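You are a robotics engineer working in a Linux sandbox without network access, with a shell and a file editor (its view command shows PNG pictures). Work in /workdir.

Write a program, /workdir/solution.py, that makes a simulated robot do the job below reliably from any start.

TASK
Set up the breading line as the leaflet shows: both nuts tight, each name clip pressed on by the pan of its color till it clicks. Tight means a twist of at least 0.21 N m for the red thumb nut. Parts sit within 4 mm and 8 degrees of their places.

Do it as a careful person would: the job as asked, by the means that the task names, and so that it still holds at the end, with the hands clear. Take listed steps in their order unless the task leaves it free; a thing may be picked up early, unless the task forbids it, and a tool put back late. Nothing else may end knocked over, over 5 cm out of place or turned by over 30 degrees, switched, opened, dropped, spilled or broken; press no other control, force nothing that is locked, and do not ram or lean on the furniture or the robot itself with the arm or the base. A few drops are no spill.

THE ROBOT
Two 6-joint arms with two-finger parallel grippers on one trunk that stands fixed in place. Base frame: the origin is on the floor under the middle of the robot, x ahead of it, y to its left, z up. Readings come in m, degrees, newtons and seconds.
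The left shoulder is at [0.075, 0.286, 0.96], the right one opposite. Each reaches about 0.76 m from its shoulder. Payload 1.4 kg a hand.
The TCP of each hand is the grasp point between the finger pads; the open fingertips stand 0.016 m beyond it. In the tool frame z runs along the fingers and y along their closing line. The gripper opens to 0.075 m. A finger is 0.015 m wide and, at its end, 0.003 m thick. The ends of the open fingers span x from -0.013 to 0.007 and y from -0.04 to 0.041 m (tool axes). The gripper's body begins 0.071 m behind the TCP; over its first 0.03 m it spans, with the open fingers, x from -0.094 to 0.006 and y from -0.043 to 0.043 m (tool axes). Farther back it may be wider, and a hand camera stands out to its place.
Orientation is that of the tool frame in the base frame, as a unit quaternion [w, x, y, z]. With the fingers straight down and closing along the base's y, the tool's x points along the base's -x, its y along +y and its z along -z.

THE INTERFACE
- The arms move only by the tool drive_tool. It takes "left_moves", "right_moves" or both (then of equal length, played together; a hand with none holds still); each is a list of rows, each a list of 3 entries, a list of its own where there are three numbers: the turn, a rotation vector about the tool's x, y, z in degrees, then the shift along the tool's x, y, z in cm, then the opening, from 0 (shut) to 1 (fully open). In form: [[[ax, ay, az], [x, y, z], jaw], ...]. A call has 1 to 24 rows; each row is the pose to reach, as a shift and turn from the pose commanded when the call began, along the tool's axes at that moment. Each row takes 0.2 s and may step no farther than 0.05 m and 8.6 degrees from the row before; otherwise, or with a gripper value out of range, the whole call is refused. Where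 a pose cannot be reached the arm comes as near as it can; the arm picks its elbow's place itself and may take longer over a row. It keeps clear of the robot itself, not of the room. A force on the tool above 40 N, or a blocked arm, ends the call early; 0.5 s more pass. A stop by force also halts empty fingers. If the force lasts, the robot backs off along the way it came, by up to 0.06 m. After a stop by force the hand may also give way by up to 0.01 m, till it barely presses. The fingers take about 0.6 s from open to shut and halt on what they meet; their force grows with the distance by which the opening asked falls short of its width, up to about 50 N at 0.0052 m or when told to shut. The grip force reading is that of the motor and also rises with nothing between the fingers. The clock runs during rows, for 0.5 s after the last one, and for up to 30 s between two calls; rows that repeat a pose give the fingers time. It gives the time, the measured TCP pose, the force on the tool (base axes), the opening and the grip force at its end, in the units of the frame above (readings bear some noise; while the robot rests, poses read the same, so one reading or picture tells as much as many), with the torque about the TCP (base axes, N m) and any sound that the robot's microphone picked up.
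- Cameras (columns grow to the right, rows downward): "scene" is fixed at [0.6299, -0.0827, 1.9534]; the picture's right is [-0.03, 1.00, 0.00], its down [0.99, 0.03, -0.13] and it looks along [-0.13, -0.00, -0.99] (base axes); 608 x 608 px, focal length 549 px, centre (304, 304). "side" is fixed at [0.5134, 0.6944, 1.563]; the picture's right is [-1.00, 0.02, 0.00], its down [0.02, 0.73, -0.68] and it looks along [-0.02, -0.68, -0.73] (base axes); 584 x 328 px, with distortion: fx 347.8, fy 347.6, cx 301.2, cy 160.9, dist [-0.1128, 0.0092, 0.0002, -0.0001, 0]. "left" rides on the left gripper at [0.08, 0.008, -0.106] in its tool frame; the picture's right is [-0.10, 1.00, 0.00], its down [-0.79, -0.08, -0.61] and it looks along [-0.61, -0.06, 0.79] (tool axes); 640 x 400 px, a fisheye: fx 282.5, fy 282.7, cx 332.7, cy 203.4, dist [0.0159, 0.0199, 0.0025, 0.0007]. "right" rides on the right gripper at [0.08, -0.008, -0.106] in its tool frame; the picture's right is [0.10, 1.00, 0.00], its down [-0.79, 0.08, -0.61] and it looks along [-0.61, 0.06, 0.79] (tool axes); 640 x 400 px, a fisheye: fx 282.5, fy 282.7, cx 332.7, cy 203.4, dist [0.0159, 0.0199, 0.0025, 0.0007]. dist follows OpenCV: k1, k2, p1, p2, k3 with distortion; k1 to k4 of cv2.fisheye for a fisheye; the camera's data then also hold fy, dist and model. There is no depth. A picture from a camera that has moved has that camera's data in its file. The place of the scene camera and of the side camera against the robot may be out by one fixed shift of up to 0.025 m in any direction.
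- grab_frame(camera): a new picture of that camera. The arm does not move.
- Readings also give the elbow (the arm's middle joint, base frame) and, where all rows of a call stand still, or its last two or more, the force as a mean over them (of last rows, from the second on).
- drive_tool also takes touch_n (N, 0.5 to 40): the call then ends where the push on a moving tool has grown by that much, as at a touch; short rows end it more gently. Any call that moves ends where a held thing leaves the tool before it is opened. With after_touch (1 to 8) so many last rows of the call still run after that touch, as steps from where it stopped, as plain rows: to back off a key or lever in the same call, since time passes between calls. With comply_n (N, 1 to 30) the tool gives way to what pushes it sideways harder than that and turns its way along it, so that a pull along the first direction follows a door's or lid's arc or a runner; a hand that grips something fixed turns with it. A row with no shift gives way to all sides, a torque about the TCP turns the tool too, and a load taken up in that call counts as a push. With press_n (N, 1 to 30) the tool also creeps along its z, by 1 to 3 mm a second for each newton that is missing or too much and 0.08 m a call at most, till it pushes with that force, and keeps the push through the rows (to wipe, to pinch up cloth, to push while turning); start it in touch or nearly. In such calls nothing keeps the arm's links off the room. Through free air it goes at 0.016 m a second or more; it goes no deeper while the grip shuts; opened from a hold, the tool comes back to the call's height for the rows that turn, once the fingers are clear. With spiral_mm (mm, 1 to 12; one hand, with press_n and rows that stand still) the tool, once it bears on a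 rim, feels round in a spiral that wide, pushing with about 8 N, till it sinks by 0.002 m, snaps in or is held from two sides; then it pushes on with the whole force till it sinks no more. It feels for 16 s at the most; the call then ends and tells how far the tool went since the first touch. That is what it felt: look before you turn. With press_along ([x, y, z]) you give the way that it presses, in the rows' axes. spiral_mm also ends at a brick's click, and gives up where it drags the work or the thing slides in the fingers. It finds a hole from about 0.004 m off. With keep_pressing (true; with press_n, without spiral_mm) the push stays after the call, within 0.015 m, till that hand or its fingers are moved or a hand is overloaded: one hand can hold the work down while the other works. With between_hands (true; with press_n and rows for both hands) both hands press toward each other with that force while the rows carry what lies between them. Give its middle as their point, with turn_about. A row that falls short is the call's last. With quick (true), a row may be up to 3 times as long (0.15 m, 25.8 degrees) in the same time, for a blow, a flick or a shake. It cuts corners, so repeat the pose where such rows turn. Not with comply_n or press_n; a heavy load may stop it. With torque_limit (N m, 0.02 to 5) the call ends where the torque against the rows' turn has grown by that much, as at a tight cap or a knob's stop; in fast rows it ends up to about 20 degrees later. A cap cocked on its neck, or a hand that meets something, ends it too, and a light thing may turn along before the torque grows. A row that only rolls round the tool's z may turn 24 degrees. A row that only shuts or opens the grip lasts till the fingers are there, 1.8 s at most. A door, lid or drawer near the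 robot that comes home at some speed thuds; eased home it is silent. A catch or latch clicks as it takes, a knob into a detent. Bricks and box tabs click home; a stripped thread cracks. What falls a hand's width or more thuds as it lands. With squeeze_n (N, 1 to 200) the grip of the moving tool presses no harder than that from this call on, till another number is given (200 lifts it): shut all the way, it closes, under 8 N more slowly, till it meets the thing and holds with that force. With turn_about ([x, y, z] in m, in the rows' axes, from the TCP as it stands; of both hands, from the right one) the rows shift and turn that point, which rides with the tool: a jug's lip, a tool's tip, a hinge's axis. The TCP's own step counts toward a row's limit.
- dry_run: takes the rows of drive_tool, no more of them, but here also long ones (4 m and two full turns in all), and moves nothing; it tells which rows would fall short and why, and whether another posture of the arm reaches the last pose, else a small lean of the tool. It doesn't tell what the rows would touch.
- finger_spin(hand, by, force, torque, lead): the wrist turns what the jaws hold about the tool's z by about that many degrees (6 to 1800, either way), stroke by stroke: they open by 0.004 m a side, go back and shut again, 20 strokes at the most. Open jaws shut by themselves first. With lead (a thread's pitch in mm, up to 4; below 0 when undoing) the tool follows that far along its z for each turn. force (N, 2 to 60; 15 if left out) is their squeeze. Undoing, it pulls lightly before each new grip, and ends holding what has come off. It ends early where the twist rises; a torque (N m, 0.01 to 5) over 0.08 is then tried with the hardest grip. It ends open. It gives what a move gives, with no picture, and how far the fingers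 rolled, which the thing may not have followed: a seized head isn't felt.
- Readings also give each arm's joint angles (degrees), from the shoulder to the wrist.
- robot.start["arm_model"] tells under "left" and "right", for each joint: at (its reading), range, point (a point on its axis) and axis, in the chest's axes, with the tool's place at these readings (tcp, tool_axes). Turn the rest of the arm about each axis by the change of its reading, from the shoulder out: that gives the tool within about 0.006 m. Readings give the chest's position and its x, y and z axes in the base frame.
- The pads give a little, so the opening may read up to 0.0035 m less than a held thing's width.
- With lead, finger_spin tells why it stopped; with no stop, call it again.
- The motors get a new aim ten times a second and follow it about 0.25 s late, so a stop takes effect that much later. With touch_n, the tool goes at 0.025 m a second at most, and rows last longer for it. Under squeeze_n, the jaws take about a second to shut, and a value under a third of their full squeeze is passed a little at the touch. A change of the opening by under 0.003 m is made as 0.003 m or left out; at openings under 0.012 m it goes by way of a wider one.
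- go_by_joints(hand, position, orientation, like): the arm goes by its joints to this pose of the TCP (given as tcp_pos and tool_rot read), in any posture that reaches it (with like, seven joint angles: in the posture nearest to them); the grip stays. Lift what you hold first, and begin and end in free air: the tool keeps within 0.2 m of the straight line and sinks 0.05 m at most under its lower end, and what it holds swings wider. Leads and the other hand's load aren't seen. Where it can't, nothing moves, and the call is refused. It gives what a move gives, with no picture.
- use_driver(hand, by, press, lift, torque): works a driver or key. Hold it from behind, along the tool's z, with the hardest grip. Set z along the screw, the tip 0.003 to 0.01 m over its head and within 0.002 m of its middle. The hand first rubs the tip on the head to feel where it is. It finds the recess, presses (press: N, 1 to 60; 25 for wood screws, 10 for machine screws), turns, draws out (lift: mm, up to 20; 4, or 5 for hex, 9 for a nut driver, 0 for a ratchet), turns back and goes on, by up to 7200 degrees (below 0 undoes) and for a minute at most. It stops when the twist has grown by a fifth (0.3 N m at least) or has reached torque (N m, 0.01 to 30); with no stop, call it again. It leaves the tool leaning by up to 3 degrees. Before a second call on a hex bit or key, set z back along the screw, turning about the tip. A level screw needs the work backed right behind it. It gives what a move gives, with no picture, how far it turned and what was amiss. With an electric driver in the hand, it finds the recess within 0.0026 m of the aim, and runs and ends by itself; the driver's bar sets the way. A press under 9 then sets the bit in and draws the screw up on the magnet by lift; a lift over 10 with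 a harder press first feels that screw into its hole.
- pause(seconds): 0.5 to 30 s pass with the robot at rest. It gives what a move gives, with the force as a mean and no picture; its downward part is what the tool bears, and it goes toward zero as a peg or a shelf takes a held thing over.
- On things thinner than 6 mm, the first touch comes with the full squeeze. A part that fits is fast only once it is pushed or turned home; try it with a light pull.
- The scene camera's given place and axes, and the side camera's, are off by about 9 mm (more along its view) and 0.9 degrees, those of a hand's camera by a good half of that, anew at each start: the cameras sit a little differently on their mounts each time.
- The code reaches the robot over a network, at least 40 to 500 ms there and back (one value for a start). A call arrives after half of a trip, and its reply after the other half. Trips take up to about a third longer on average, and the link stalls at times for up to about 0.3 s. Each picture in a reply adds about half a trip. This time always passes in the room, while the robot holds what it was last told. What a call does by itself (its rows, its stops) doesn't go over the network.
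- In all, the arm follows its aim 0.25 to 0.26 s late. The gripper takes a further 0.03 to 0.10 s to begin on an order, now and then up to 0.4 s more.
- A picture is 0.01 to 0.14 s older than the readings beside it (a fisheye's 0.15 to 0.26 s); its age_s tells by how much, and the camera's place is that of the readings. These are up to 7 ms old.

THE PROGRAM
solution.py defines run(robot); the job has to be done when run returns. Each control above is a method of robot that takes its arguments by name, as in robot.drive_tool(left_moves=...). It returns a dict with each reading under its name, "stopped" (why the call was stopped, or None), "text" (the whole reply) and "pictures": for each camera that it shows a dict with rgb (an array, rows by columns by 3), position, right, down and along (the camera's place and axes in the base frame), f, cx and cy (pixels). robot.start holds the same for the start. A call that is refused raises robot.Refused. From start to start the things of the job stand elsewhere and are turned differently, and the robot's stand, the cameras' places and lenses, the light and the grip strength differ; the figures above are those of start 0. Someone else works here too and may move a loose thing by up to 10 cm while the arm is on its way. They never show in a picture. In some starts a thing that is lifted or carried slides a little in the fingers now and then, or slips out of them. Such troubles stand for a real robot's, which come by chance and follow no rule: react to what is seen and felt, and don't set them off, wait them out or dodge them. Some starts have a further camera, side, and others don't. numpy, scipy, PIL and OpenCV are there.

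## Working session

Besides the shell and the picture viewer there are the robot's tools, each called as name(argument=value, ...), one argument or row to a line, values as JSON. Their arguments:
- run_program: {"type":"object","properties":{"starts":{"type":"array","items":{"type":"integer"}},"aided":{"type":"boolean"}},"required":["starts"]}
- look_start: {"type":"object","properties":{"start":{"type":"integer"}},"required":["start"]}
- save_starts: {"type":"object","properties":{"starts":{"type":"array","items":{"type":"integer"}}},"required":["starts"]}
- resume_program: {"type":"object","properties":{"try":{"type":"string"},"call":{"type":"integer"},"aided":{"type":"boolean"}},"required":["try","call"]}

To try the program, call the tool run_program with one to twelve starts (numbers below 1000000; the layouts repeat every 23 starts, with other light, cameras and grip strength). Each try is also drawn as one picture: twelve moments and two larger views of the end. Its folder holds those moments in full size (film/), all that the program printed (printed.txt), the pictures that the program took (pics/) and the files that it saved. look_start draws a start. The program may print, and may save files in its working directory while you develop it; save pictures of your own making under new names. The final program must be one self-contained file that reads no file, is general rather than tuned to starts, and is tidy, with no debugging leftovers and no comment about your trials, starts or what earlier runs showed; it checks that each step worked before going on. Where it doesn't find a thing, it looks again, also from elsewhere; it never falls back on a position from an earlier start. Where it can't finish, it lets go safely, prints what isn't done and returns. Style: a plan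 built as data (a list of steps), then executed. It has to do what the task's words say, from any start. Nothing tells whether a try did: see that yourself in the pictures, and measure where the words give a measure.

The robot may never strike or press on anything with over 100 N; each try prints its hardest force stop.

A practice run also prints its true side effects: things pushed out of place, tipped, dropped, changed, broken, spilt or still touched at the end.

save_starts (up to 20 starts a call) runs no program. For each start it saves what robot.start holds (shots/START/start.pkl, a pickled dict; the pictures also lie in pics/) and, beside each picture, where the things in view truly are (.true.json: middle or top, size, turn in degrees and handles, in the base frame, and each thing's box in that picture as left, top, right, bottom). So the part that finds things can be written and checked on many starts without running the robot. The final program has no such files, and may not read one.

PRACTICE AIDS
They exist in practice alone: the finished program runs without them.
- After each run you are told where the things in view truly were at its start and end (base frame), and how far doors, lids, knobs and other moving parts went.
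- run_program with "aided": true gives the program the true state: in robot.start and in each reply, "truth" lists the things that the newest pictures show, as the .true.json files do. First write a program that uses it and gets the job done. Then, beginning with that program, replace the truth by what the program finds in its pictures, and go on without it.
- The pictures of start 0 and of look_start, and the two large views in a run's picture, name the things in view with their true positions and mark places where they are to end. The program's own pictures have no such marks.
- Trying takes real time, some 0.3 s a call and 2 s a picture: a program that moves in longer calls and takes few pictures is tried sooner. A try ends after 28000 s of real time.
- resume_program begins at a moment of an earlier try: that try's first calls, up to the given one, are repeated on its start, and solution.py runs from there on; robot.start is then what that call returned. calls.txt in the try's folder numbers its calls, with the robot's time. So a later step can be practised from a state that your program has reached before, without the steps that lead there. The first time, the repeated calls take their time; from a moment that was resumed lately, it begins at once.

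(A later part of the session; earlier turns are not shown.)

```bash
cd /workdir && wc -l src/*.py && cat src/m_plan.py
```

```text
   92 src/a_geo.py
   98 src/b_shapes.py
   54 src/c_kin.py
  213 src/d_view.py
   49 src/e_gripper.py
  228 src/f_arm.py
  134 src/g_parts.py
   97 src/h_find.py
  161 src/i_world.py
   59 src/j_terrain.py
  251 src/k_choose.py
  288 src/l_handle.py
  200 src/m_plan.py
 1924 total
# ---------------------------------------------------------------- the plan

class Seat:
    """Where one of some alike parts belongs, in mm from the frame's foot.
    entry: how far over its place the part meets its seat. releases: how far over it the part may be let go.
    snug: whether it has little play there. leans: by how many degrees it may be tipped as it goes on.
    thread: how far over its place it comes to rest before it is screwed down."""

    def __init__(self, names, place, entry, releases, snug=False, leans=(0,), room=RELEASE_ROOM, thread=0):
        self.names, self.pose, self.entry, self.thread = names, pose(np.multiply(place, MM)), entry * MM, thread * MM
        self.kind, self.snug, self.room = next(kind for name, kind, _ in PARTS if name in names), snug, room
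        self.tolerance = spread(0.9 if snug else 1.5, 1.5 if snug else 2.5, 2, 0.6 if self.kind is GUARD else 1.5)
        ways = [(raised(self.pose, height * MM) @ pose(rotation=rot_x(lean)), (lean / 7) ** 2 + (height - releases[0]) / 5)
                for height in releases for lean in leans]
        self.goals, self.prices = map(np.array, zip(*ways))
        self.steepness = (np.maximum(self.kind.pitches - 28 - max(leans) / 2.5, 0) / 6) ** 2


def wake(world):
    """Has each arm learn where its camera and its hand truly are, and finds the parts."""
    for arm in world.arms:
        side = SIDE[arm.hand]
        arm.resync()
        arm.swing(arm.joints_for(hand_pose((0.45, 0.32 * side, 1.12), -5 * side, 72))[0])
        arm.mount, _ = arm.find_mount()
        arm.swing(PARKED)
    world.survey()
    for arm in world.arms:
        side = SIDE[arm.hand]
        for x, y, z, heading, pitch in ((0.38, 0.3, 0.99, 0, 0), (0.42, 0.1, 0.96, -80, 10)):
            arm.swing(arm.joints_for(hand_pose((x, y * side, z), heading * side, pitch))[0])
            world.look(arm, world.frame)
        arm.swing(PARKED)
    return True


def check_guard(world):
    """Looks at the guard from close above to tell which way it faces."""
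    guard = world.parts["guard"]
    views = np.array([hand_pose(guard.pose[:3, 3] + (ahead, 0, 0.17), heading, 0)
                      for ahead in (-0.05, -0.08, -0.02) for heading in (0, -20, 20)])
    costs = np.array([reach_cost(arm, views) for arm in world.arms]) + np.arange(len(views)) / 4
    way = best_way(world, costs[..., None])
    travel(world, way.arm, views[way.grasp])
    fit = world.look(way.arm, guard)
    world.look_closer(fit, guard, GUARD.turned_round(guard.pose))
    guard.confirm(in_view=True)
    return True


def put_back(world, arm):
    """Stands the part in hand where it came from, or else near there."""
    part = arm.load
    spots, _, costs = free_spots(world, part, None)
    costs += np.minimum(reach_cost(arm, spots[:, None] @ part.kind.turns @ inverse(part.in_hand)).min(1), 100)
    best = costs.argsort()[:30]
    set_down(world, arm, np.vstack([[part.taken_from], spots[best]]), np.r_[0, costs[best]])


def recover(world):
    """Puts down what is held, takes the hands away and finds everything anew."""
    for arm in world.arms:
        if arm.load and arm.opening > 0.001:
            try:
                put_back(world, arm)
            except Trouble as trouble:
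                print(trouble)
        if part := arm.load:
            arm.load, arm.bias, part.holder, part.carrier = None, arm.empty_bias, None, None
            part.pose = flat_pose(*part.pose[:2, 3], yaw_of(part.pose))
        if np.abs(arm.joints - PARKED).max() > 10:
            arm.relax()
            arm.grip(max(arm.jaw, arm.opening + 0.008))
            rise(world, arm, 0.02)
    park(world, world.arms)
    world.survey_again()


def move(world, part, way, seat=None):
    """Takes a part to its seat, or to the way's spot. A grasp that has gone wrong is less liked from then on."""
    part.taken_from = part.pose
    try:
        pick(world, part, way)
        if way.spot is None:
            insert(world, way.arm, seat)
        else:
            set_down(world, way.arm, way.spot[None], np.zeros(1))
            part.moves += 1
    except Trouble:
        part.mishaps[way.arm.hand] += part.kind.kinship(way.grasp)
        raise


def bring_frame(world):
    """Takes one step toward having the frame within easy reach. Tells whether it is there."""
    fixed = []
    while tow := choose_tow(world, fixed):
        for part in tow.blockers:
            seats = [seat_costs(world, seat, tow.frames[-1]) for seat in SEATS if part.name in seat.names]
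            way = way_by_spot(world, part, pick_costs(world, part), np.min(seats, 0), tow)
            if not np.isfinite(way.cost):
                fixed.append(part)
                break
            move(world, part, way)
        else:
            tow_frame(world, tow)
            return False
    return True


def sits(world, part, seat):
    miss = misfit(world, part, seat)
    miss[2] -= 0 if part.tight else np.clip(miss[2], 0, seat.thread)
    return not part.missing and length(miss[:2]) < 0.004 and abs(miss[2]) < 0.004 and length(miss[3:]) < 6 * DEG


def fit_parts(world, seats):
    """Takes one step toward having a part on each of the seats. Tells whether they all have one."""
    empty = [seat for seat in seats if not any(part.seat is seat for part in world.parts.values())]
    options = [(way_to_seat(world, world.parts[name], seat), world.parts[name], seat)
               for seat in empty for name in seat.names if not world.parts[name].seat]
    if not options:
        return True
    way, part, seat = min(options, key=lambda option: option[0].cost + hindrance(world, option[2], empty))
    if not np.isfinite(way.cost):
        raise Trouble(f"the {part.name} cannot be reached")
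    move(world, part, way, seat)
    if way.spot is None:
        if not sits(world, part, seat):
            raise Trouble(f"the {part.name} does not sit right")
        part.seat = seat
    return False


def tighten_nuts(world):
    for nut in world.seated():
        if nut.kind is NUT and not nut.tight:
            screw_down(world, nut)
    return True


def inspect(world):
    """Takes the hands away, and makes sure from above that all parts still sit where they belong."""
    park(world, world.arms)
    world.survey_again()
    if astray := [part.name for part in world.seated() if not sits(world, part, part.seat)]:
        raise Trouble("out of place: " + ", ".join(astray))
    return True


NUTS, BRIDGES = ("nut 1", "nut 2"), ("bridge 1", "bridge 2")
PLAN = [
    ("find the parts", wake),
    ("see which way the splash guard faces", check_guard),
    ("bring the frame within reach", bring_frame),
    ("set the splash guard on its studs", fit_parts,
     [Seat(["guard"], (0, STUD_Y, DECK), 18, [8], True, range(-24, 25, 4), 0.018)]),
    ("set the thumb nuts on the studs", fit_parts,
     [Seat(NUTS, (x, STUD_Y, 64), 12, [6], True, thread=7) for x in (-STUD_X, STUD_X)]),
    ("tighten the thumb nuts", tighten_nuts),
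    ("hang the pans in the frame", fit_parts,
     [Seat([name], (x, 0, 10), 48, [12, 18, 24]) for name, x in zip(("white pan", "yellow pan", "orange pan"), WINDOWS)]),
    ("lay the grids in their pans", fit_parts,
     [Seat([name], (x, 0, 14), 46, [1, 8, 15, 22]) for name, x in zip(("sifting grid", "draining grid"), WINDOWS)]),
    ("set the drip bridges over the joints", fit_parts,
     [Seat(BRIDGES, (x, 0, 49.5), 10.5, [1]) for x in (-52.5, 52.5)]),
    ("press the name clips on", fit_parts,
     [Seat([name], (x, RIB_Y, DECK), 5.5, [1], True)
      for name, x in zip(("starch clip", "egg clip", "crumbs clip"), WINDOWS)]),
    ("stand the fork cup in its hole", fit_parts, [Seat(["cup"], (*CUP_HOLE, FLOOR), 53, [2, 12, 22])]),
    ("check the whole line", inspect),
]
SEATS = tuple(seat for _, _, *lists in PLAN for seats in lists for seat in seats)


def carry_out(world, title, step, *arguments):
    """Repeats a step till it reports its end, and recovers from troubles on the way."""
    troubles = 0
    for _ in range(20):
        try:
            if troubles and world.troubled:
                recover(world)
            world.troubled = False
            if troubles > 5:
                break
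            if step(world, *arguments):
                return True
        except (Trouble, world.robot.Refused) as trouble:
            print(f"Trouble in '{title}': {trouble}")
            troubles, world.troubled = troubles + 1, True
    return False


def run(robot):
    world = World(robot)
    for done, step in enumerate(PLAN):
        if not carry_out(world, *step):
            print("Not done:", "; ".join(title for title, *_ in PLAN[done:]))
            return
    print("The breading line is set up.")
```

```bash
cd /workdir && cat src/l_handle.py
```

```text
# ---------------------------------------------------------------- carrying parts

ROUGH = spread(3, 3, 3, 3)


def cloud_of(arm):
    """The cloud of the hand with what it holds."""
    points, levels = hand_cloud(round(max(arm.opening, arm.jaw) / MM))
    if arm.load:
        held = apply(arm.load.in_hand, arm.load.shape.points[::2])
        points, levels = np.vstack([points, held]), np.r_[levels, np.zeros(len(held), int)]
    return points, levels


def height_to_clear(world, arm, tool, extra=5):
    """How far the hand has to be over a pose to be clear of everything there."""
    return max(0.0, -world.terrain().headroom(tool, cloud_of(arm), extra))


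def rise(world, arm, more=0.005):
    """Lifts the hand gently out of what stands around it."""
    arm.line(raised(arm.tool, height_to_clear(world, arm, arm.tool) + more), STEADY)


def travel(world, arm, goal):
    """Goes to a true pose by the lowest way that is clear."""
    terrain, cloud, start = world.terrain(), cloud_of(arm), arm.tool
    for level in min(start[2, 3], goal[2, 3]) + np.arange(0, 0.25, 0.015):
        up, down = (arm.straight(end, raised(end, max(level - end[2, 3], 0))) for end in (start, goal))
        across = np.linspace(up[-1], down[-1], int(np.abs(up[-1] - down[-1]).max() / 1.5) + 2)
        if terrain.headroom(np.array([arm.tool_at(joints) for joints in across]), cloud, 4).min() > 0.012:
            break
    arm.follow(np.vstack([up[1:], down[::-1]]), BRISK)


def park(world, arms):
    for arm in arms:
        if np.abs(arm.joints - PARKED).max() > 10:
            travel(world, arm, arm.tool_at(PARKED))


def reach_for(world, arm, part, grasp, opening):
    """Brings the open fingers round a part, guided by the hand's camera."""
    park(world, [other for other in world.arms if other is not arm])
    arm.jaw = min(opening, FULL_OPENING)
    height = height_to_clear(world, arm, part.pose @ grasp)
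    travel(world, arm, raised(part.pose @ grasp, height + 0.02))
    world.look(arm, part)
    part.confirm(in_view=True)
    for over in (height + 0.002, 0):
        arm.settle(raised(part.pose @ grasp, over), SNUG * 1.5)
        world.look(arm)
        part.confirm()
    arm.settle(part.pose @ grasp, SNUG * 1.2)


def shut_on(arm, part, width):
    """Shuts the fingers, and makes sure that they hold something of the right width."""
    arm.grip(0, squeeze_n=part.kind.squeeze)
    if not max(width - 0.005, 0.001) < arm.opening < width + 0.004:
        raise Trouble(f"the fingers did not close on the {part.name}")


def pick(world, part, way):
    kind, arm = part.kind, way.arm
    reach_for(world, arm, part, kind.approaches[way.grasp, way.twist], kind.widths[way.grasp] + finger_room(TWISTS[way.twist]))
    shut_on(arm, part, kind.widths[way.grasp])
    arm.load, arm.empty_bias = part, arm.bias
    part.holder, part.carrier, part.seat = arm, "camera", None
    # Shut fingers centre the part and square it up; along the pads it stays as it was seen.
    off = gap(inverse(part.pose @ kind.approaches[way.grasp, way.twist]) @ arm.tool, np.eye(4))
    part.in_hand = inverse(kind.grasps[way.grasp] @ nudge(np.eye(4), off * (1, 0, 1, 0, 1, 0)))
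    part.pose = arm.tool @ part.in_hand
    part.loosen(2 if way.twist else 0.6, 2)
    arm.settle(raised(arm.tool, 0.015), ROUGH * 1.5, tries=3)
    world.look(arm, part)
    part.confirm()


def best_goal(world, arm, goals, prices, room):
    """Of some poses for the part in hand, in any of its turns, the one that suits the arm best."""
    part = arm.load
    goals = goals[:, None] @ part.kind.turns
    tools, terrain = goals @ inverse(part.in_hand), world.terrain()
    costs = np.minimum(reach_cost(arm, tools), 100) + prices[:, None]
    costs += np.minimum(clearance_cost(terrain, tools, arm.opening + room), 8)
    costs -= np.minimum(terrain.headroom(tools, hand_cloud(round((arm.opening + room) / MM))), 0) / MM
    best = np.unravel_index(costs.argmin(), costs.shape)
    if costs[best] > 50:
        raise Trouble(f"the {part.name} cannot be put down the way it is held")
    return goals[best]


def carry_over(world, arm, goal, height):
    """Brings the part in hand to safely more than a height over a pose, and looks."""
    part, tool = arm.load, goal @ inverse(arm.load.in_hand)
    travel(world, arm, raised(tool, max(height, height_to_clear(world, arm, tool)) + 0.015))
    part.cov[:6, :6] += np.diag((3 * SLIPPING) ** 2)
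    world.look(arm, part)


def close_in(world, arm, goal, height, tolerance):
    """Brings the part in hand to a height over goal(), a pose that follows from what each picture shows."""
    def tool(over):
        return raised(goal(), over) @ inverse(arm.load.in_hand)

    for over in (height + 0.004, height, height, height):
        arm.settle(tool(over), tolerance * (1.5 if over > height else 1), tries=4)
        world.look(arm)
        if length(gap(tool(height), arm.tool) / (tolerance * (1, 1, 2, 1, 1, 1))) < 1.2:
            break


def let_go(world, arm, room, resting):
    """Opens the fingers, lifts them clear, and looks for the part near where it should come to rest."""
    part = arm.load
    arm.relax()
    arm.grip(max(arm.opening + room + 0.002, 0.013))
    arm.load, arm.bias, part.holder, part.pose = None, arm.empty_bias, None, resting
    part.carrier = "frame" if resting[2, 3] > TABLE + 0.003 else None
    part.doubt(spread(2, 2, 1.5, 2.5))
    rise(world, arm, 0.01)
    world.look(arm, part)


def set_down(world, arm, spots, prices):
    """Stands the part in hand on the table or the frame's deck, at the best of some spots."""
    part, spot = arm.load, best_goal(world, arm, spots, prices, RELEASE_ROOM)
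    carry_over(world, arm, spot, 0.007)
    close_in(world, arm, lambda: spot, 0.007, ROUGH)
    arm.bear(arm.straight(arm.tool, spot @ inverse(part.in_hand))[1:])
    at = arm.tool @ part.in_hand
    let_go(world, arm, RELEASE_ROOM, flat_pose(*at[:2, 3], yaw_of(at), spot[2, 3]))
    part.confirm()


def misfit(world, part, seat):
    """How far a part is from its seat: a shift and a turn in the frame's axes."""
    at = inverse(world.frame.pose) @ (part.holder.tool @ part.in_hand if part.holder else part.pose)
    miss = min((gap(at, seat.pose @ way) for way in part.kind.turns), key=lambda miss: length(miss[3:]))
    return miss * (1, 1, 1, 1, 1, part.kind.period > 0)


def held_fast(world, arm, seat):
    """Whether the part in hand stays put when it is pushed to either side."""
    joints, places = arm.joints, []
    for side in (-1, 1):
        arm.lean(joints, 3.5 * side * arm.tool[:3, 1] - 1.5 * EZ, 4)
        world.look(arm)
        places.append(misfit(world, arm.load, seat)[:2])
    arm.lean(joints, -1.5 * EZ, 3)
    return length(places[1] - places[0]) < 3 * MM


def feel_in(world, arm, seat, goal):
    """Lowers the part in hand, and slides it to and fro, ever wider, till it sinks into its seat.
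    Tells whether it has: by its depth, and in a shallow seat also by its being held fast."""
    part, tool, learnt = arm.load, goal @ inverse(arm.load.in_hand), (arm.bias, arm.band)
    release = goal[2, 3] - (world.frame.pose @ seat.pose)[2, 3]
    middle, places, level, sunk = arm.joints_for(tool)[0], [], seat.entry, False
    arm.bear(arm.straight(arm.tool, raised(tool, seat.snug * (seat.entry - release - 0.003)))[1:])
    for leg in range(2, 22):
        world.look(arm)
        *place, height = misfit(world, part, seat)[:3]
        places.append(place)
        if length(place) > 0.008 or part.missing:
            break
        if seat.entry - release > 0.008:
            sunk = height < release + 0.005
        elif height < level - 2.5 * MM or len(places) > 3 and np.ptp(places[-4:], axis=0).max() < 1.6 * MM:
            sunk, level, places = held_fast(world, arm, seat), height, []
        if sunk:
            break
        level = max(level, height)
        arm.slide(middle, rot_z(137.5 * leg) @ EX * 1.2 * MM * leg ** 0.5, 2)
    arm.bias, arm.band = learnt
    return sunk


def press_home(arm):
    """Pushes the clip in hand down ever harder. Tells whether it has clicked."""
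    joints = arm.joints
    for push in (6, 10, 14, 18, 22, 26, 29, 32):
        arm.lean(joints, -push * EZ, 5)
        if clicked := "snap" in arm.heard or "click" in arm.heard:
            break
    arm.relax(9)
    return clicked


def insert(world, arm, seat):
    """Puts the part in hand on its seat and lets it go."""
    part, frame = arm.load, world.frame
    local = inverse(frame.pose) @ best_goal(world, arm, frame.pose @ seat.goals, seat.prices, seat.room)
    hover = max(seat.entry + 0.004 - (local - seat.pose)[2, 3], 0.002)
    for _ in range(4):
        carry_over(world, arm, frame.pose @ local, hover)
        part.confirm()
        close_in(world, arm, lambda: frame.pose @ local, hover, seat.tolerance)
        part.confirm()
        frame.confirm()
        arm.heard = ""
        if feel_in(world, arm, seat, frame.pose @ local) and (seat.kind is not CLIP or press_home(arm)):
            turned = min(part.kind.turns, key=lambda way: length(gap(local, seat.pose @ way)[3:]))
            return let_go(world, arm, seat.room, raised(frame.pose @ seat.pose @ turned, seat.thread))
        arm.relax()
        arm.line(raised(arm.tool, 0.012))
    raise Trouble(f"the {part.name} does not go onto its seat")


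# ---------------------------------------------------------------- the frame and the nuts

THREAD_PITCH = 1.3 * MM


def tow_frame(world, tow):
    """Pinches a web of the frame's deck and draws the frame along, with no more force than it takes."""
    arm, frame = tow.arm, world.frame
    reach_for(world, arm, frame, FRAME.grasps[tow.grasp], FRAME.widths[tow.grasp] + FINGER_ROOM)
    shut_on(arm, frame, FRAME.widths[tow.grasp])
    start, held = arm.tool, inverse(frame.pose) @ arm.tool
    point = (held @ inverse(PINCH))[:3, 3]
    way, total = unit(tow.shift), length(tow.shift)
    first, pull, trim, done = frame.pose, 8.0, np.zeros(6), 0.0
    while done < total - 0.004 and pull < 34:
        here, aim = (arm.joints_for(towed(first, point, way * far)[-1] @ held)[0] for far in (done, min(done + 0.012, total)))
        trim += 0.6 * (here - arm.joints)
        arm.lean(aim + trim, pull * way, 4)
        moved = (arm.tool @ inverse(PINCH) - start @ inverse(PINCH))[:3, 3] @ way - done
        done += moved
        pull += np.clip((0.009 - moved) / 0.005, -2, 1.5)
        world.move_frame(towed(first, point, way * done)[-1])
    arm.relax(9)
    arm.grip(FRAME.widths[tow.grasp] + FINGER_ROOM)
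    for part in world.parts.values():
        if part is frame or part.carrier:
            part.doubt(spread(5, 0.2, 0.1, 4) if part is frame else SURVEYED)
    rise(world, arm, 0.04)
    world.look(arm, frame)
    frame.confirm()


def screw_down(world, nut):
    """Turns a nut down its stud, stroke by stroke, till the fingers meet enough twist."""
    seat = nut.seat
    costs, firsts, spans = stroke_costs(tool_costs(world.arms, world.terrain(nut), world.frame.pose @ seat.pose @ STROKES, STROKE_OPENING))
    if costs.min() > 100:
        raise Trouble(f"the {nut.name} cannot be turned from here")
    hand, pitch, first, span = np.unravel_index(costs.argmin(), costs.shape)
    arm, stroke = world.arms[hand], STROKES[pitch, firsts[first]:firsts[first] + spans[span] + 1][::-1]
    advance = THREAD_PITCH * spans[span] * 6 / 360

    def place(height):
        return raised(world.frame.pose @ seat.pose, height)

    def find_nut(height):
        nut.pose = place(height)
        nut.doubt(spread(0.3, 0.7, 0.2, 0))
        world.look(arm)
        nut.confirm()
        return max(misfit(world, nut, seat)[2], 0)

    height = np.clip(misfit(world, nut, seat)[2], 0, seat.thread)
    nut.pose = place(height)
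    nut.doubt(spread(0.3, 0.7, 0.2, 0))
    reach_for(world, arm, nut, stroke[0], STROKE_OPENING)
    twists, stalls = [], 0
    for count in range(int(0.011 / advance)):
        if count % 4 == 0:
            height = find_nut(height)
        arm.grip(0, squeeze_n=200 if stalls else 25)
        arm.bear(arm.joints_for(place(height) @ stroke)[0][1:], -EZ * (count < 6), STEADY)
        twists.append(arm.reply[arm.hand + "_torque"][2])
        twist = twists[-1] - np.median(twists[:8])
        stalls += bool(twist > 0.13 and height < 0.0015)
        arm.jaw = STROKE_OPENING
        arm.relax()
        nut.tight = stalls > 2 and twist > 0.25
        if nut.tight:
            break
        height = max(height - advance, 0)
        arm.follow(arm.joints_for(place(height) @ stroke[::-1])[0][1:], STEADY)
    find_nut(height)
    rise(world, arm)
    if not nut.tight:
        raise Trouble(f"the {nut.name} does not get tight")
```

```bash
cd /workdir && cat src/f_arm.py
```

```text
# ---------------------------------------------------------------- one arm

FRICTION = np.array([0.5, 1.35, 0.8, 0.65, 0.55, 0.8])
STIFFNESS = np.array([80, 80, 80, 10, 10, 10]) * DEG
LAG_ROWS = np.array([0, 0, 0, 0.65, 0.65, 0.65])
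DROOP = np.array([0, -0.3, -0.15, 0, 0, 0])
# What is unknown of an arm: six joint offsets, its foot's shift, and how shoulder and elbow sag.
ARM_DOUBT = np.array([2, 1.5, 1.5, 2, 2, 3.5, 0.015, 0.015, 0.003, 0.7, 0.7])
JOINT_PLAY = np.array([0.15, 0.15, 0.15, 0.3, 0.3, 0.4])
USABLE = JOINT_RANGE + [[3, -3], [3, -3], [17, -3], [2, -2], [3, -3], [2, -2]]
SCATTER = np.array([0.12, 0.25, 0.25, 0.25, 0.15, 0.15])
LOOSE, SNUG = spread(7, 7, 4, 4), spread(1, 2, 1.5, 1.2)
# The most that a row may shift the tool, turn it, and turn a joint.
BRISK, STEADY, GENTLE = (0.03, 5.5, 5.5), (0.01, 3.5, 3.5), (0.004, 2, 2)
PARKED = np.array([-75, 0, 85, 80, 90, 0.0])


class Trouble(Exception):
    """A step did not go as meant."""


def sag(joints, errors):
    upper = np.sin(joints[..., 1:2] * DEG)
    fore = np.sin((joints[..., 1:2] + joints[..., 2:3] - 14) * DEG)
    return errors[9] * (upper + fore) / 2 * np.eye(6)[1] + errors[10] * fore * np.eye(6)[2]


class Arm:
    """Knows where its tool truly is, and moves it in spite of soft, sticking joints."""

    def __init__(self, robot, hand):
        self.robot, self.hand = robot, hand
        self.heard = ""
        self.read(robot.start)
        self.stated_mount = inverse(forward(hand, self.joints)) @ View(robot.start["pictures"][hand]).stated
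        self.mount = self.stated_mount
        self.errors, self.error_cov = np.zeros(len(ARM_DOUBT)), np.diag(ARM_DOUBT ** 2)
        self.residual = np.zeros(6)
        self.bias, self.band = DROOP, FRICTION
        self.command, self.jaw = self.joints, FULL_OPENING
        self.load, self.empty_bias = None, DROOP

    def read(self, reply):
        w, x, y, z = reply[self.hand + "_tool_rot"]
        tool = pose(reply[self.hand + "_tcp_pos"], Rotation.from_quat([x, y, z, w]).as_matrix())
        self.joints = self.sharpened(np.delete(reply[self.hand + "_joint angles"], 2), tool)
        self.opening = reply[self.hand + "_opening"]
        self.reply = reply
        self.heard += str(reply.get("heard", ""))

    def sharpened(self, joints, tool):
        """Rounded joint readings, made finer by the tool's pose that was read with them."""
        weights = 1 / spread(0.06, 0.06, 0.05, 0.05)
        slopes = tool_jacobian(self.hand, joints) * weights[:, None]
        miss = weights * gap(tool, forward(self.hand, joints))
        return joints + np.linalg.solve(slopes.T @ slopes + np.eye(6) / 0.05 ** 2, slopes.T @ miss)

    # Between readings and true poses.

    def modelled(self, joints, errors):
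        tool = forward(self.hand, joints + errors[:6] + sag(joints, errors))
        return pose(tool[:3, 3] + errors[6:9], tool[:3, :3])

    def tool_at(self, joints):
        return nudge(self.modelled(joints, self.errors), self.residual)

    @property
    def tool(self):
        return self.tool_at(self.joints)

    def joints_for(self, tools):
        """The readings that put the tool truly at these poses, and the arm's length to spare."""
        tools = np.array(tools)
        tools[..., :3, 3] -= self.residual[:3] + self.errors[6:9]
        tools[..., :3, :3] = turn(-self.residual[3:]) @ tools[..., :3, :3]
        joints, spare = backward(self.hand, tools)
        joints = joints - self.errors[:6]
        return joints - sag(joints - sag(joints, self.errors), self.errors), spare

    def picture(self):
        """A new picture of the hand's camera, with the joint readings that go with it."""
        view = View(self.robot.grab_frame(camera=self.hand)["pictures"][self.hand])
        self.joints = self.sharpened(self.joints, view.stated @ inverse(self.stated_mount))
        return view

    def camera_belief(self):
        """The camera's likely pose, its covariance, and how the arm's errors move it."""
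        camera = self.modelled(self.joints, self.errors) @ self.mount
        slopes = np.array([gap(self.modelled(self.joints, self.errors + 1e-4 * step) @ self.mount, camera)
                           for step in np.eye(len(self.errors))]).T / 1e-4
        play = slopes[:, :6] * JOINT_PLAY
        cov = slopes @ self.error_cov @ slopes.T + play @ play.T + np.diag(spread(0.7, 0.7, 0.1, 0.1) ** 2)
        return camera, cov, slopes

    def learn_camera(self, found, found_cov):
        """Takes in where a picture showed the camera to be."""
        camera, cov, slopes = self.camera_belief()
        gain = self.error_cov @ slopes.T @ np.linalg.inv(cov)
        self.errors = self.errors + gain @ gap(found, camera)
        self.error_cov = self.error_cov - gain @ (cov - found_cov) @ gain.T + np.diag((ARM_DOUBT / 60) ** 2)
        self.residual = gap(found @ inverse(self.mount), self.modelled(self.joints, self.errors))

    def find_mount(self):
        """Finds the camera's true place on the hand from the fingers' outline. Gives how well it fits."""
        view, along = self.picture(), self.stated_mount[:3, 2]
        cov = np.diag(spread(3.5, 3.5, 0.4, 0.4) ** 2)
        cov[:3, :3] += np.outer(along, along) * (9 * MM) ** 2
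        fingers = Body("fingers", finger_edges(self.opening), np.eye(4), np.zeros(6))
        fit = Fit(view, self.stated_mount, cov, [fingers]).solve(search=True)
        return fit.camera, fingers.agreement

    # Moving.

    def send(self, commands, hold=0, **options):
        """Plays joint commands as rows, in as many calls as it takes."""
        rows, before = [], self.command
        for command in commands:
            step = gap(forward(self.hand, command), forward(self.hand, before))
            count = int(max(length(step[:3]) / 0.04, length(step[3:]) / DEG / 7)) + 1
            rows += list(np.linspace(before, command, count + 1)[1:])
            before = command
        rows += [before] * hold
        for first in range(0, len(rows), 24):
            batch, origin = rows[first:first + 24], inverse(forward(self.hand, self.command))
            steps = [origin @ forward(self.hand, row) for row in batch]
            moves = [[(turn_vector(step[:3, :3]) / DEG).tolist(), (step[:3, 3] * 100).tolist(),
                      float(np.clip(self.jaw / FULL_OPENING, 0, 1))] for step in steps]
            self.read(self.robot.drive_tool(**{self.hand + "_moves": moves}, **options))
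            self.command = batch[-1]
            if reason := self.reply["stopped"] or ("out of reach" in self.reply["text"] and "out of reach"):
                self.resync()
                raise Trouble(f"the {self.hand} arm was stopped: {reason}")

    def resync(self):
        """Sets the arm's command to where the arm is."""
        tool, self.command = forward(self.hand, self.joints), self.joints
        x, y, z, w = Rotation.from_matrix(tool[:3, :3]).as_quat().tolist()
        self.read(self.robot.go_by_joints(hand=self.hand, position=tool[:3, 3].tolist(), orientation=[w, x, y, z]))

    def paced(self, path, pace):
        """Readings for each row along a path from here, eased in and out."""
        path = np.vstack([self.joints, np.clip(path, *USABLE.T)])
        path = np.vstack([np.linspace(a, b, int(np.abs(b - a).max() / 10) + 2)[:-1] for a, b in zip(path, path[1:])]
                         + [path[-1]])
        steps = np.array([tool_jacobian(self.hand, a) @ (b - a) for a, b in zip(path, path[1:])])
        sizes = np.c_[length(steps[:, :3]), length(steps[:, 3:]) / DEG, np.abs(np.diff(path, axis=0)).max(1)]
        along = np.r_[0, np.cumsum((sizes / pace).max(1) + 1e-9)]
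        rows = np.arange(int(along[-1]) + 3)
        done = np.cumsum(np.minimum(np.minimum(rows, rows[::-1]) + 1, 3))
        return np.array([np.interp(done / done[-1] * along[-1], along, column) for column in path.T]).T

    def commands_for(self, rows):
        """Commands for rows of readings, each joint leading by as much as friction and lag hold it back."""
        rest, heading, rests, headings = self.joints, np.zeros(6), [], []
        for joints in rows:
            moving = np.abs(joints - rest) > 0.05
            heading, rest = np.where(moving, np.sign(joints - rest), heading), np.where(moving, joints, rest)
            rests.append(rest)
            headings.append(heading)
        rests = np.vstack([self.joints, rests, rest])
        headings = np.vstack([headings, heading, heading])
        speeds = np.gradient(rests, axis=0)
        return rests + self.bias + headings * self.band + speeds * LAG_ROWS, rests, heading

    def follow(self, path, pace=GENTLE, push=0):
        """Moves along a path, and learns from where the joints come to rest."""
        commands, (start, *_, rest), heading = self.commands_for(self.paced(path, pace))
        self.send([*commands, commands[-1], rest + self.bias] + self.effort(-push * EZ, rest))
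        stuck = np.abs(self.joints - start) < np.minimum(0.08, 0.4 * np.abs(rest - start))
        short = np.abs(heading) * (rest - self.joints) + 0.2 * FRICTION * heading * stuck
        self.bias = self.bias + 0.45 * short
        self.band = np.clip(self.band + 0.25 * heading * short, 0.3 * FRICTION, 1.7 * FRICTION)

    def bear(self, path, force=(0, 0, 0), pace=GENTLE, **options):
        """Moves in touch with something, and leaves the joints bearing on it with a force."""
        commands, rests, _ = self.commands_for(self.paced(path, pace))
        self.send(commands + [self.effort(force, joints) for joints in rests], hold=1, **options)

    def effort(self, force, joints):
        """How far the commands must lead for the tool to bear with a force."""
        return force @ tool_jacobian(self.hand, joints)[:3] / DEG / STIFFNESS

    def lean(self, joints, force, rows):
        """Lets a force build up against what holds the tool at these readings."""
        self.send(np.linspace(self.command, joints + self.bias + self.effort(force, joints), rows + 1)[1:], hold=1)

    def relax(self, rows=3):
        self.lean(self.joints, 0 * EZ, rows)

    def straight(self, start, end):
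        """The readings along a straight line between two true poses."""
        way = gap(end, start)
        count = int(max(length(way[:3]) / 0.01, length(way[3:]) / DEG / 5)) + 1
        return np.clip(self.joints_for([nudge(start, way * k / count) for k in range(count + 1)])[0], *USABLE.T)

    def swing(self, joints):
        self.follow([joints], BRISK)

    def line(self, tool, pace=GENTLE):
        self.follow(self.straight(self.tool, tool)[1:], pace)

    def settle(self, tool, tolerance=SNUG, tries=8):
        """Moves to a true pose and corrects, with the joints best fit for it, till it is within tolerance."""
        if length(gap(tool, self.tool) / LOOSE) > 1:
            self.line(tool)
        for _ in range(tries):
            miss = gap(tool, self.tool) / tolerance
            if length(miss) < 1:
                return True
            slopes, choices = tool_jacobian(self.hand, self.joints) / tolerance[:, None], []
            for used in list(itertools.product((0, 1), repeat=6))[1:]:
                step = np.linalg.solve((slopes * used).T @ (slopes * used) + 0.01 * np.eye(6), (slopes * used).T @ miss)
                choices.append((length(miss - slopes @ step) ** 2 + 0.5 * np.sum((slopes * used * SCATTER) ** 2), step))
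            step = min(choices, key=lambda choice: choice[0])[1]
            self.follow([self.joints + step])
        return length(gap(tool, self.tool) / tolerance) < 1

    def grip(self, opening, **options):
        self.jaw = opening
        self.send([self.command], hold=1, **options)

    def slide(self, middle, offset, push):
        """Bears down lightly and slides toward a place beside the one that the middle readings give."""
        aim = nudge(forward(self.hand, middle), np.r_[offset, 0, 0, 0])
        aim[2, 3] = forward(self.hand, self.joints)[2, 3] - 0.5 * MM
        self.follow([backward(self.hand, aim)[0]], push=push)
```

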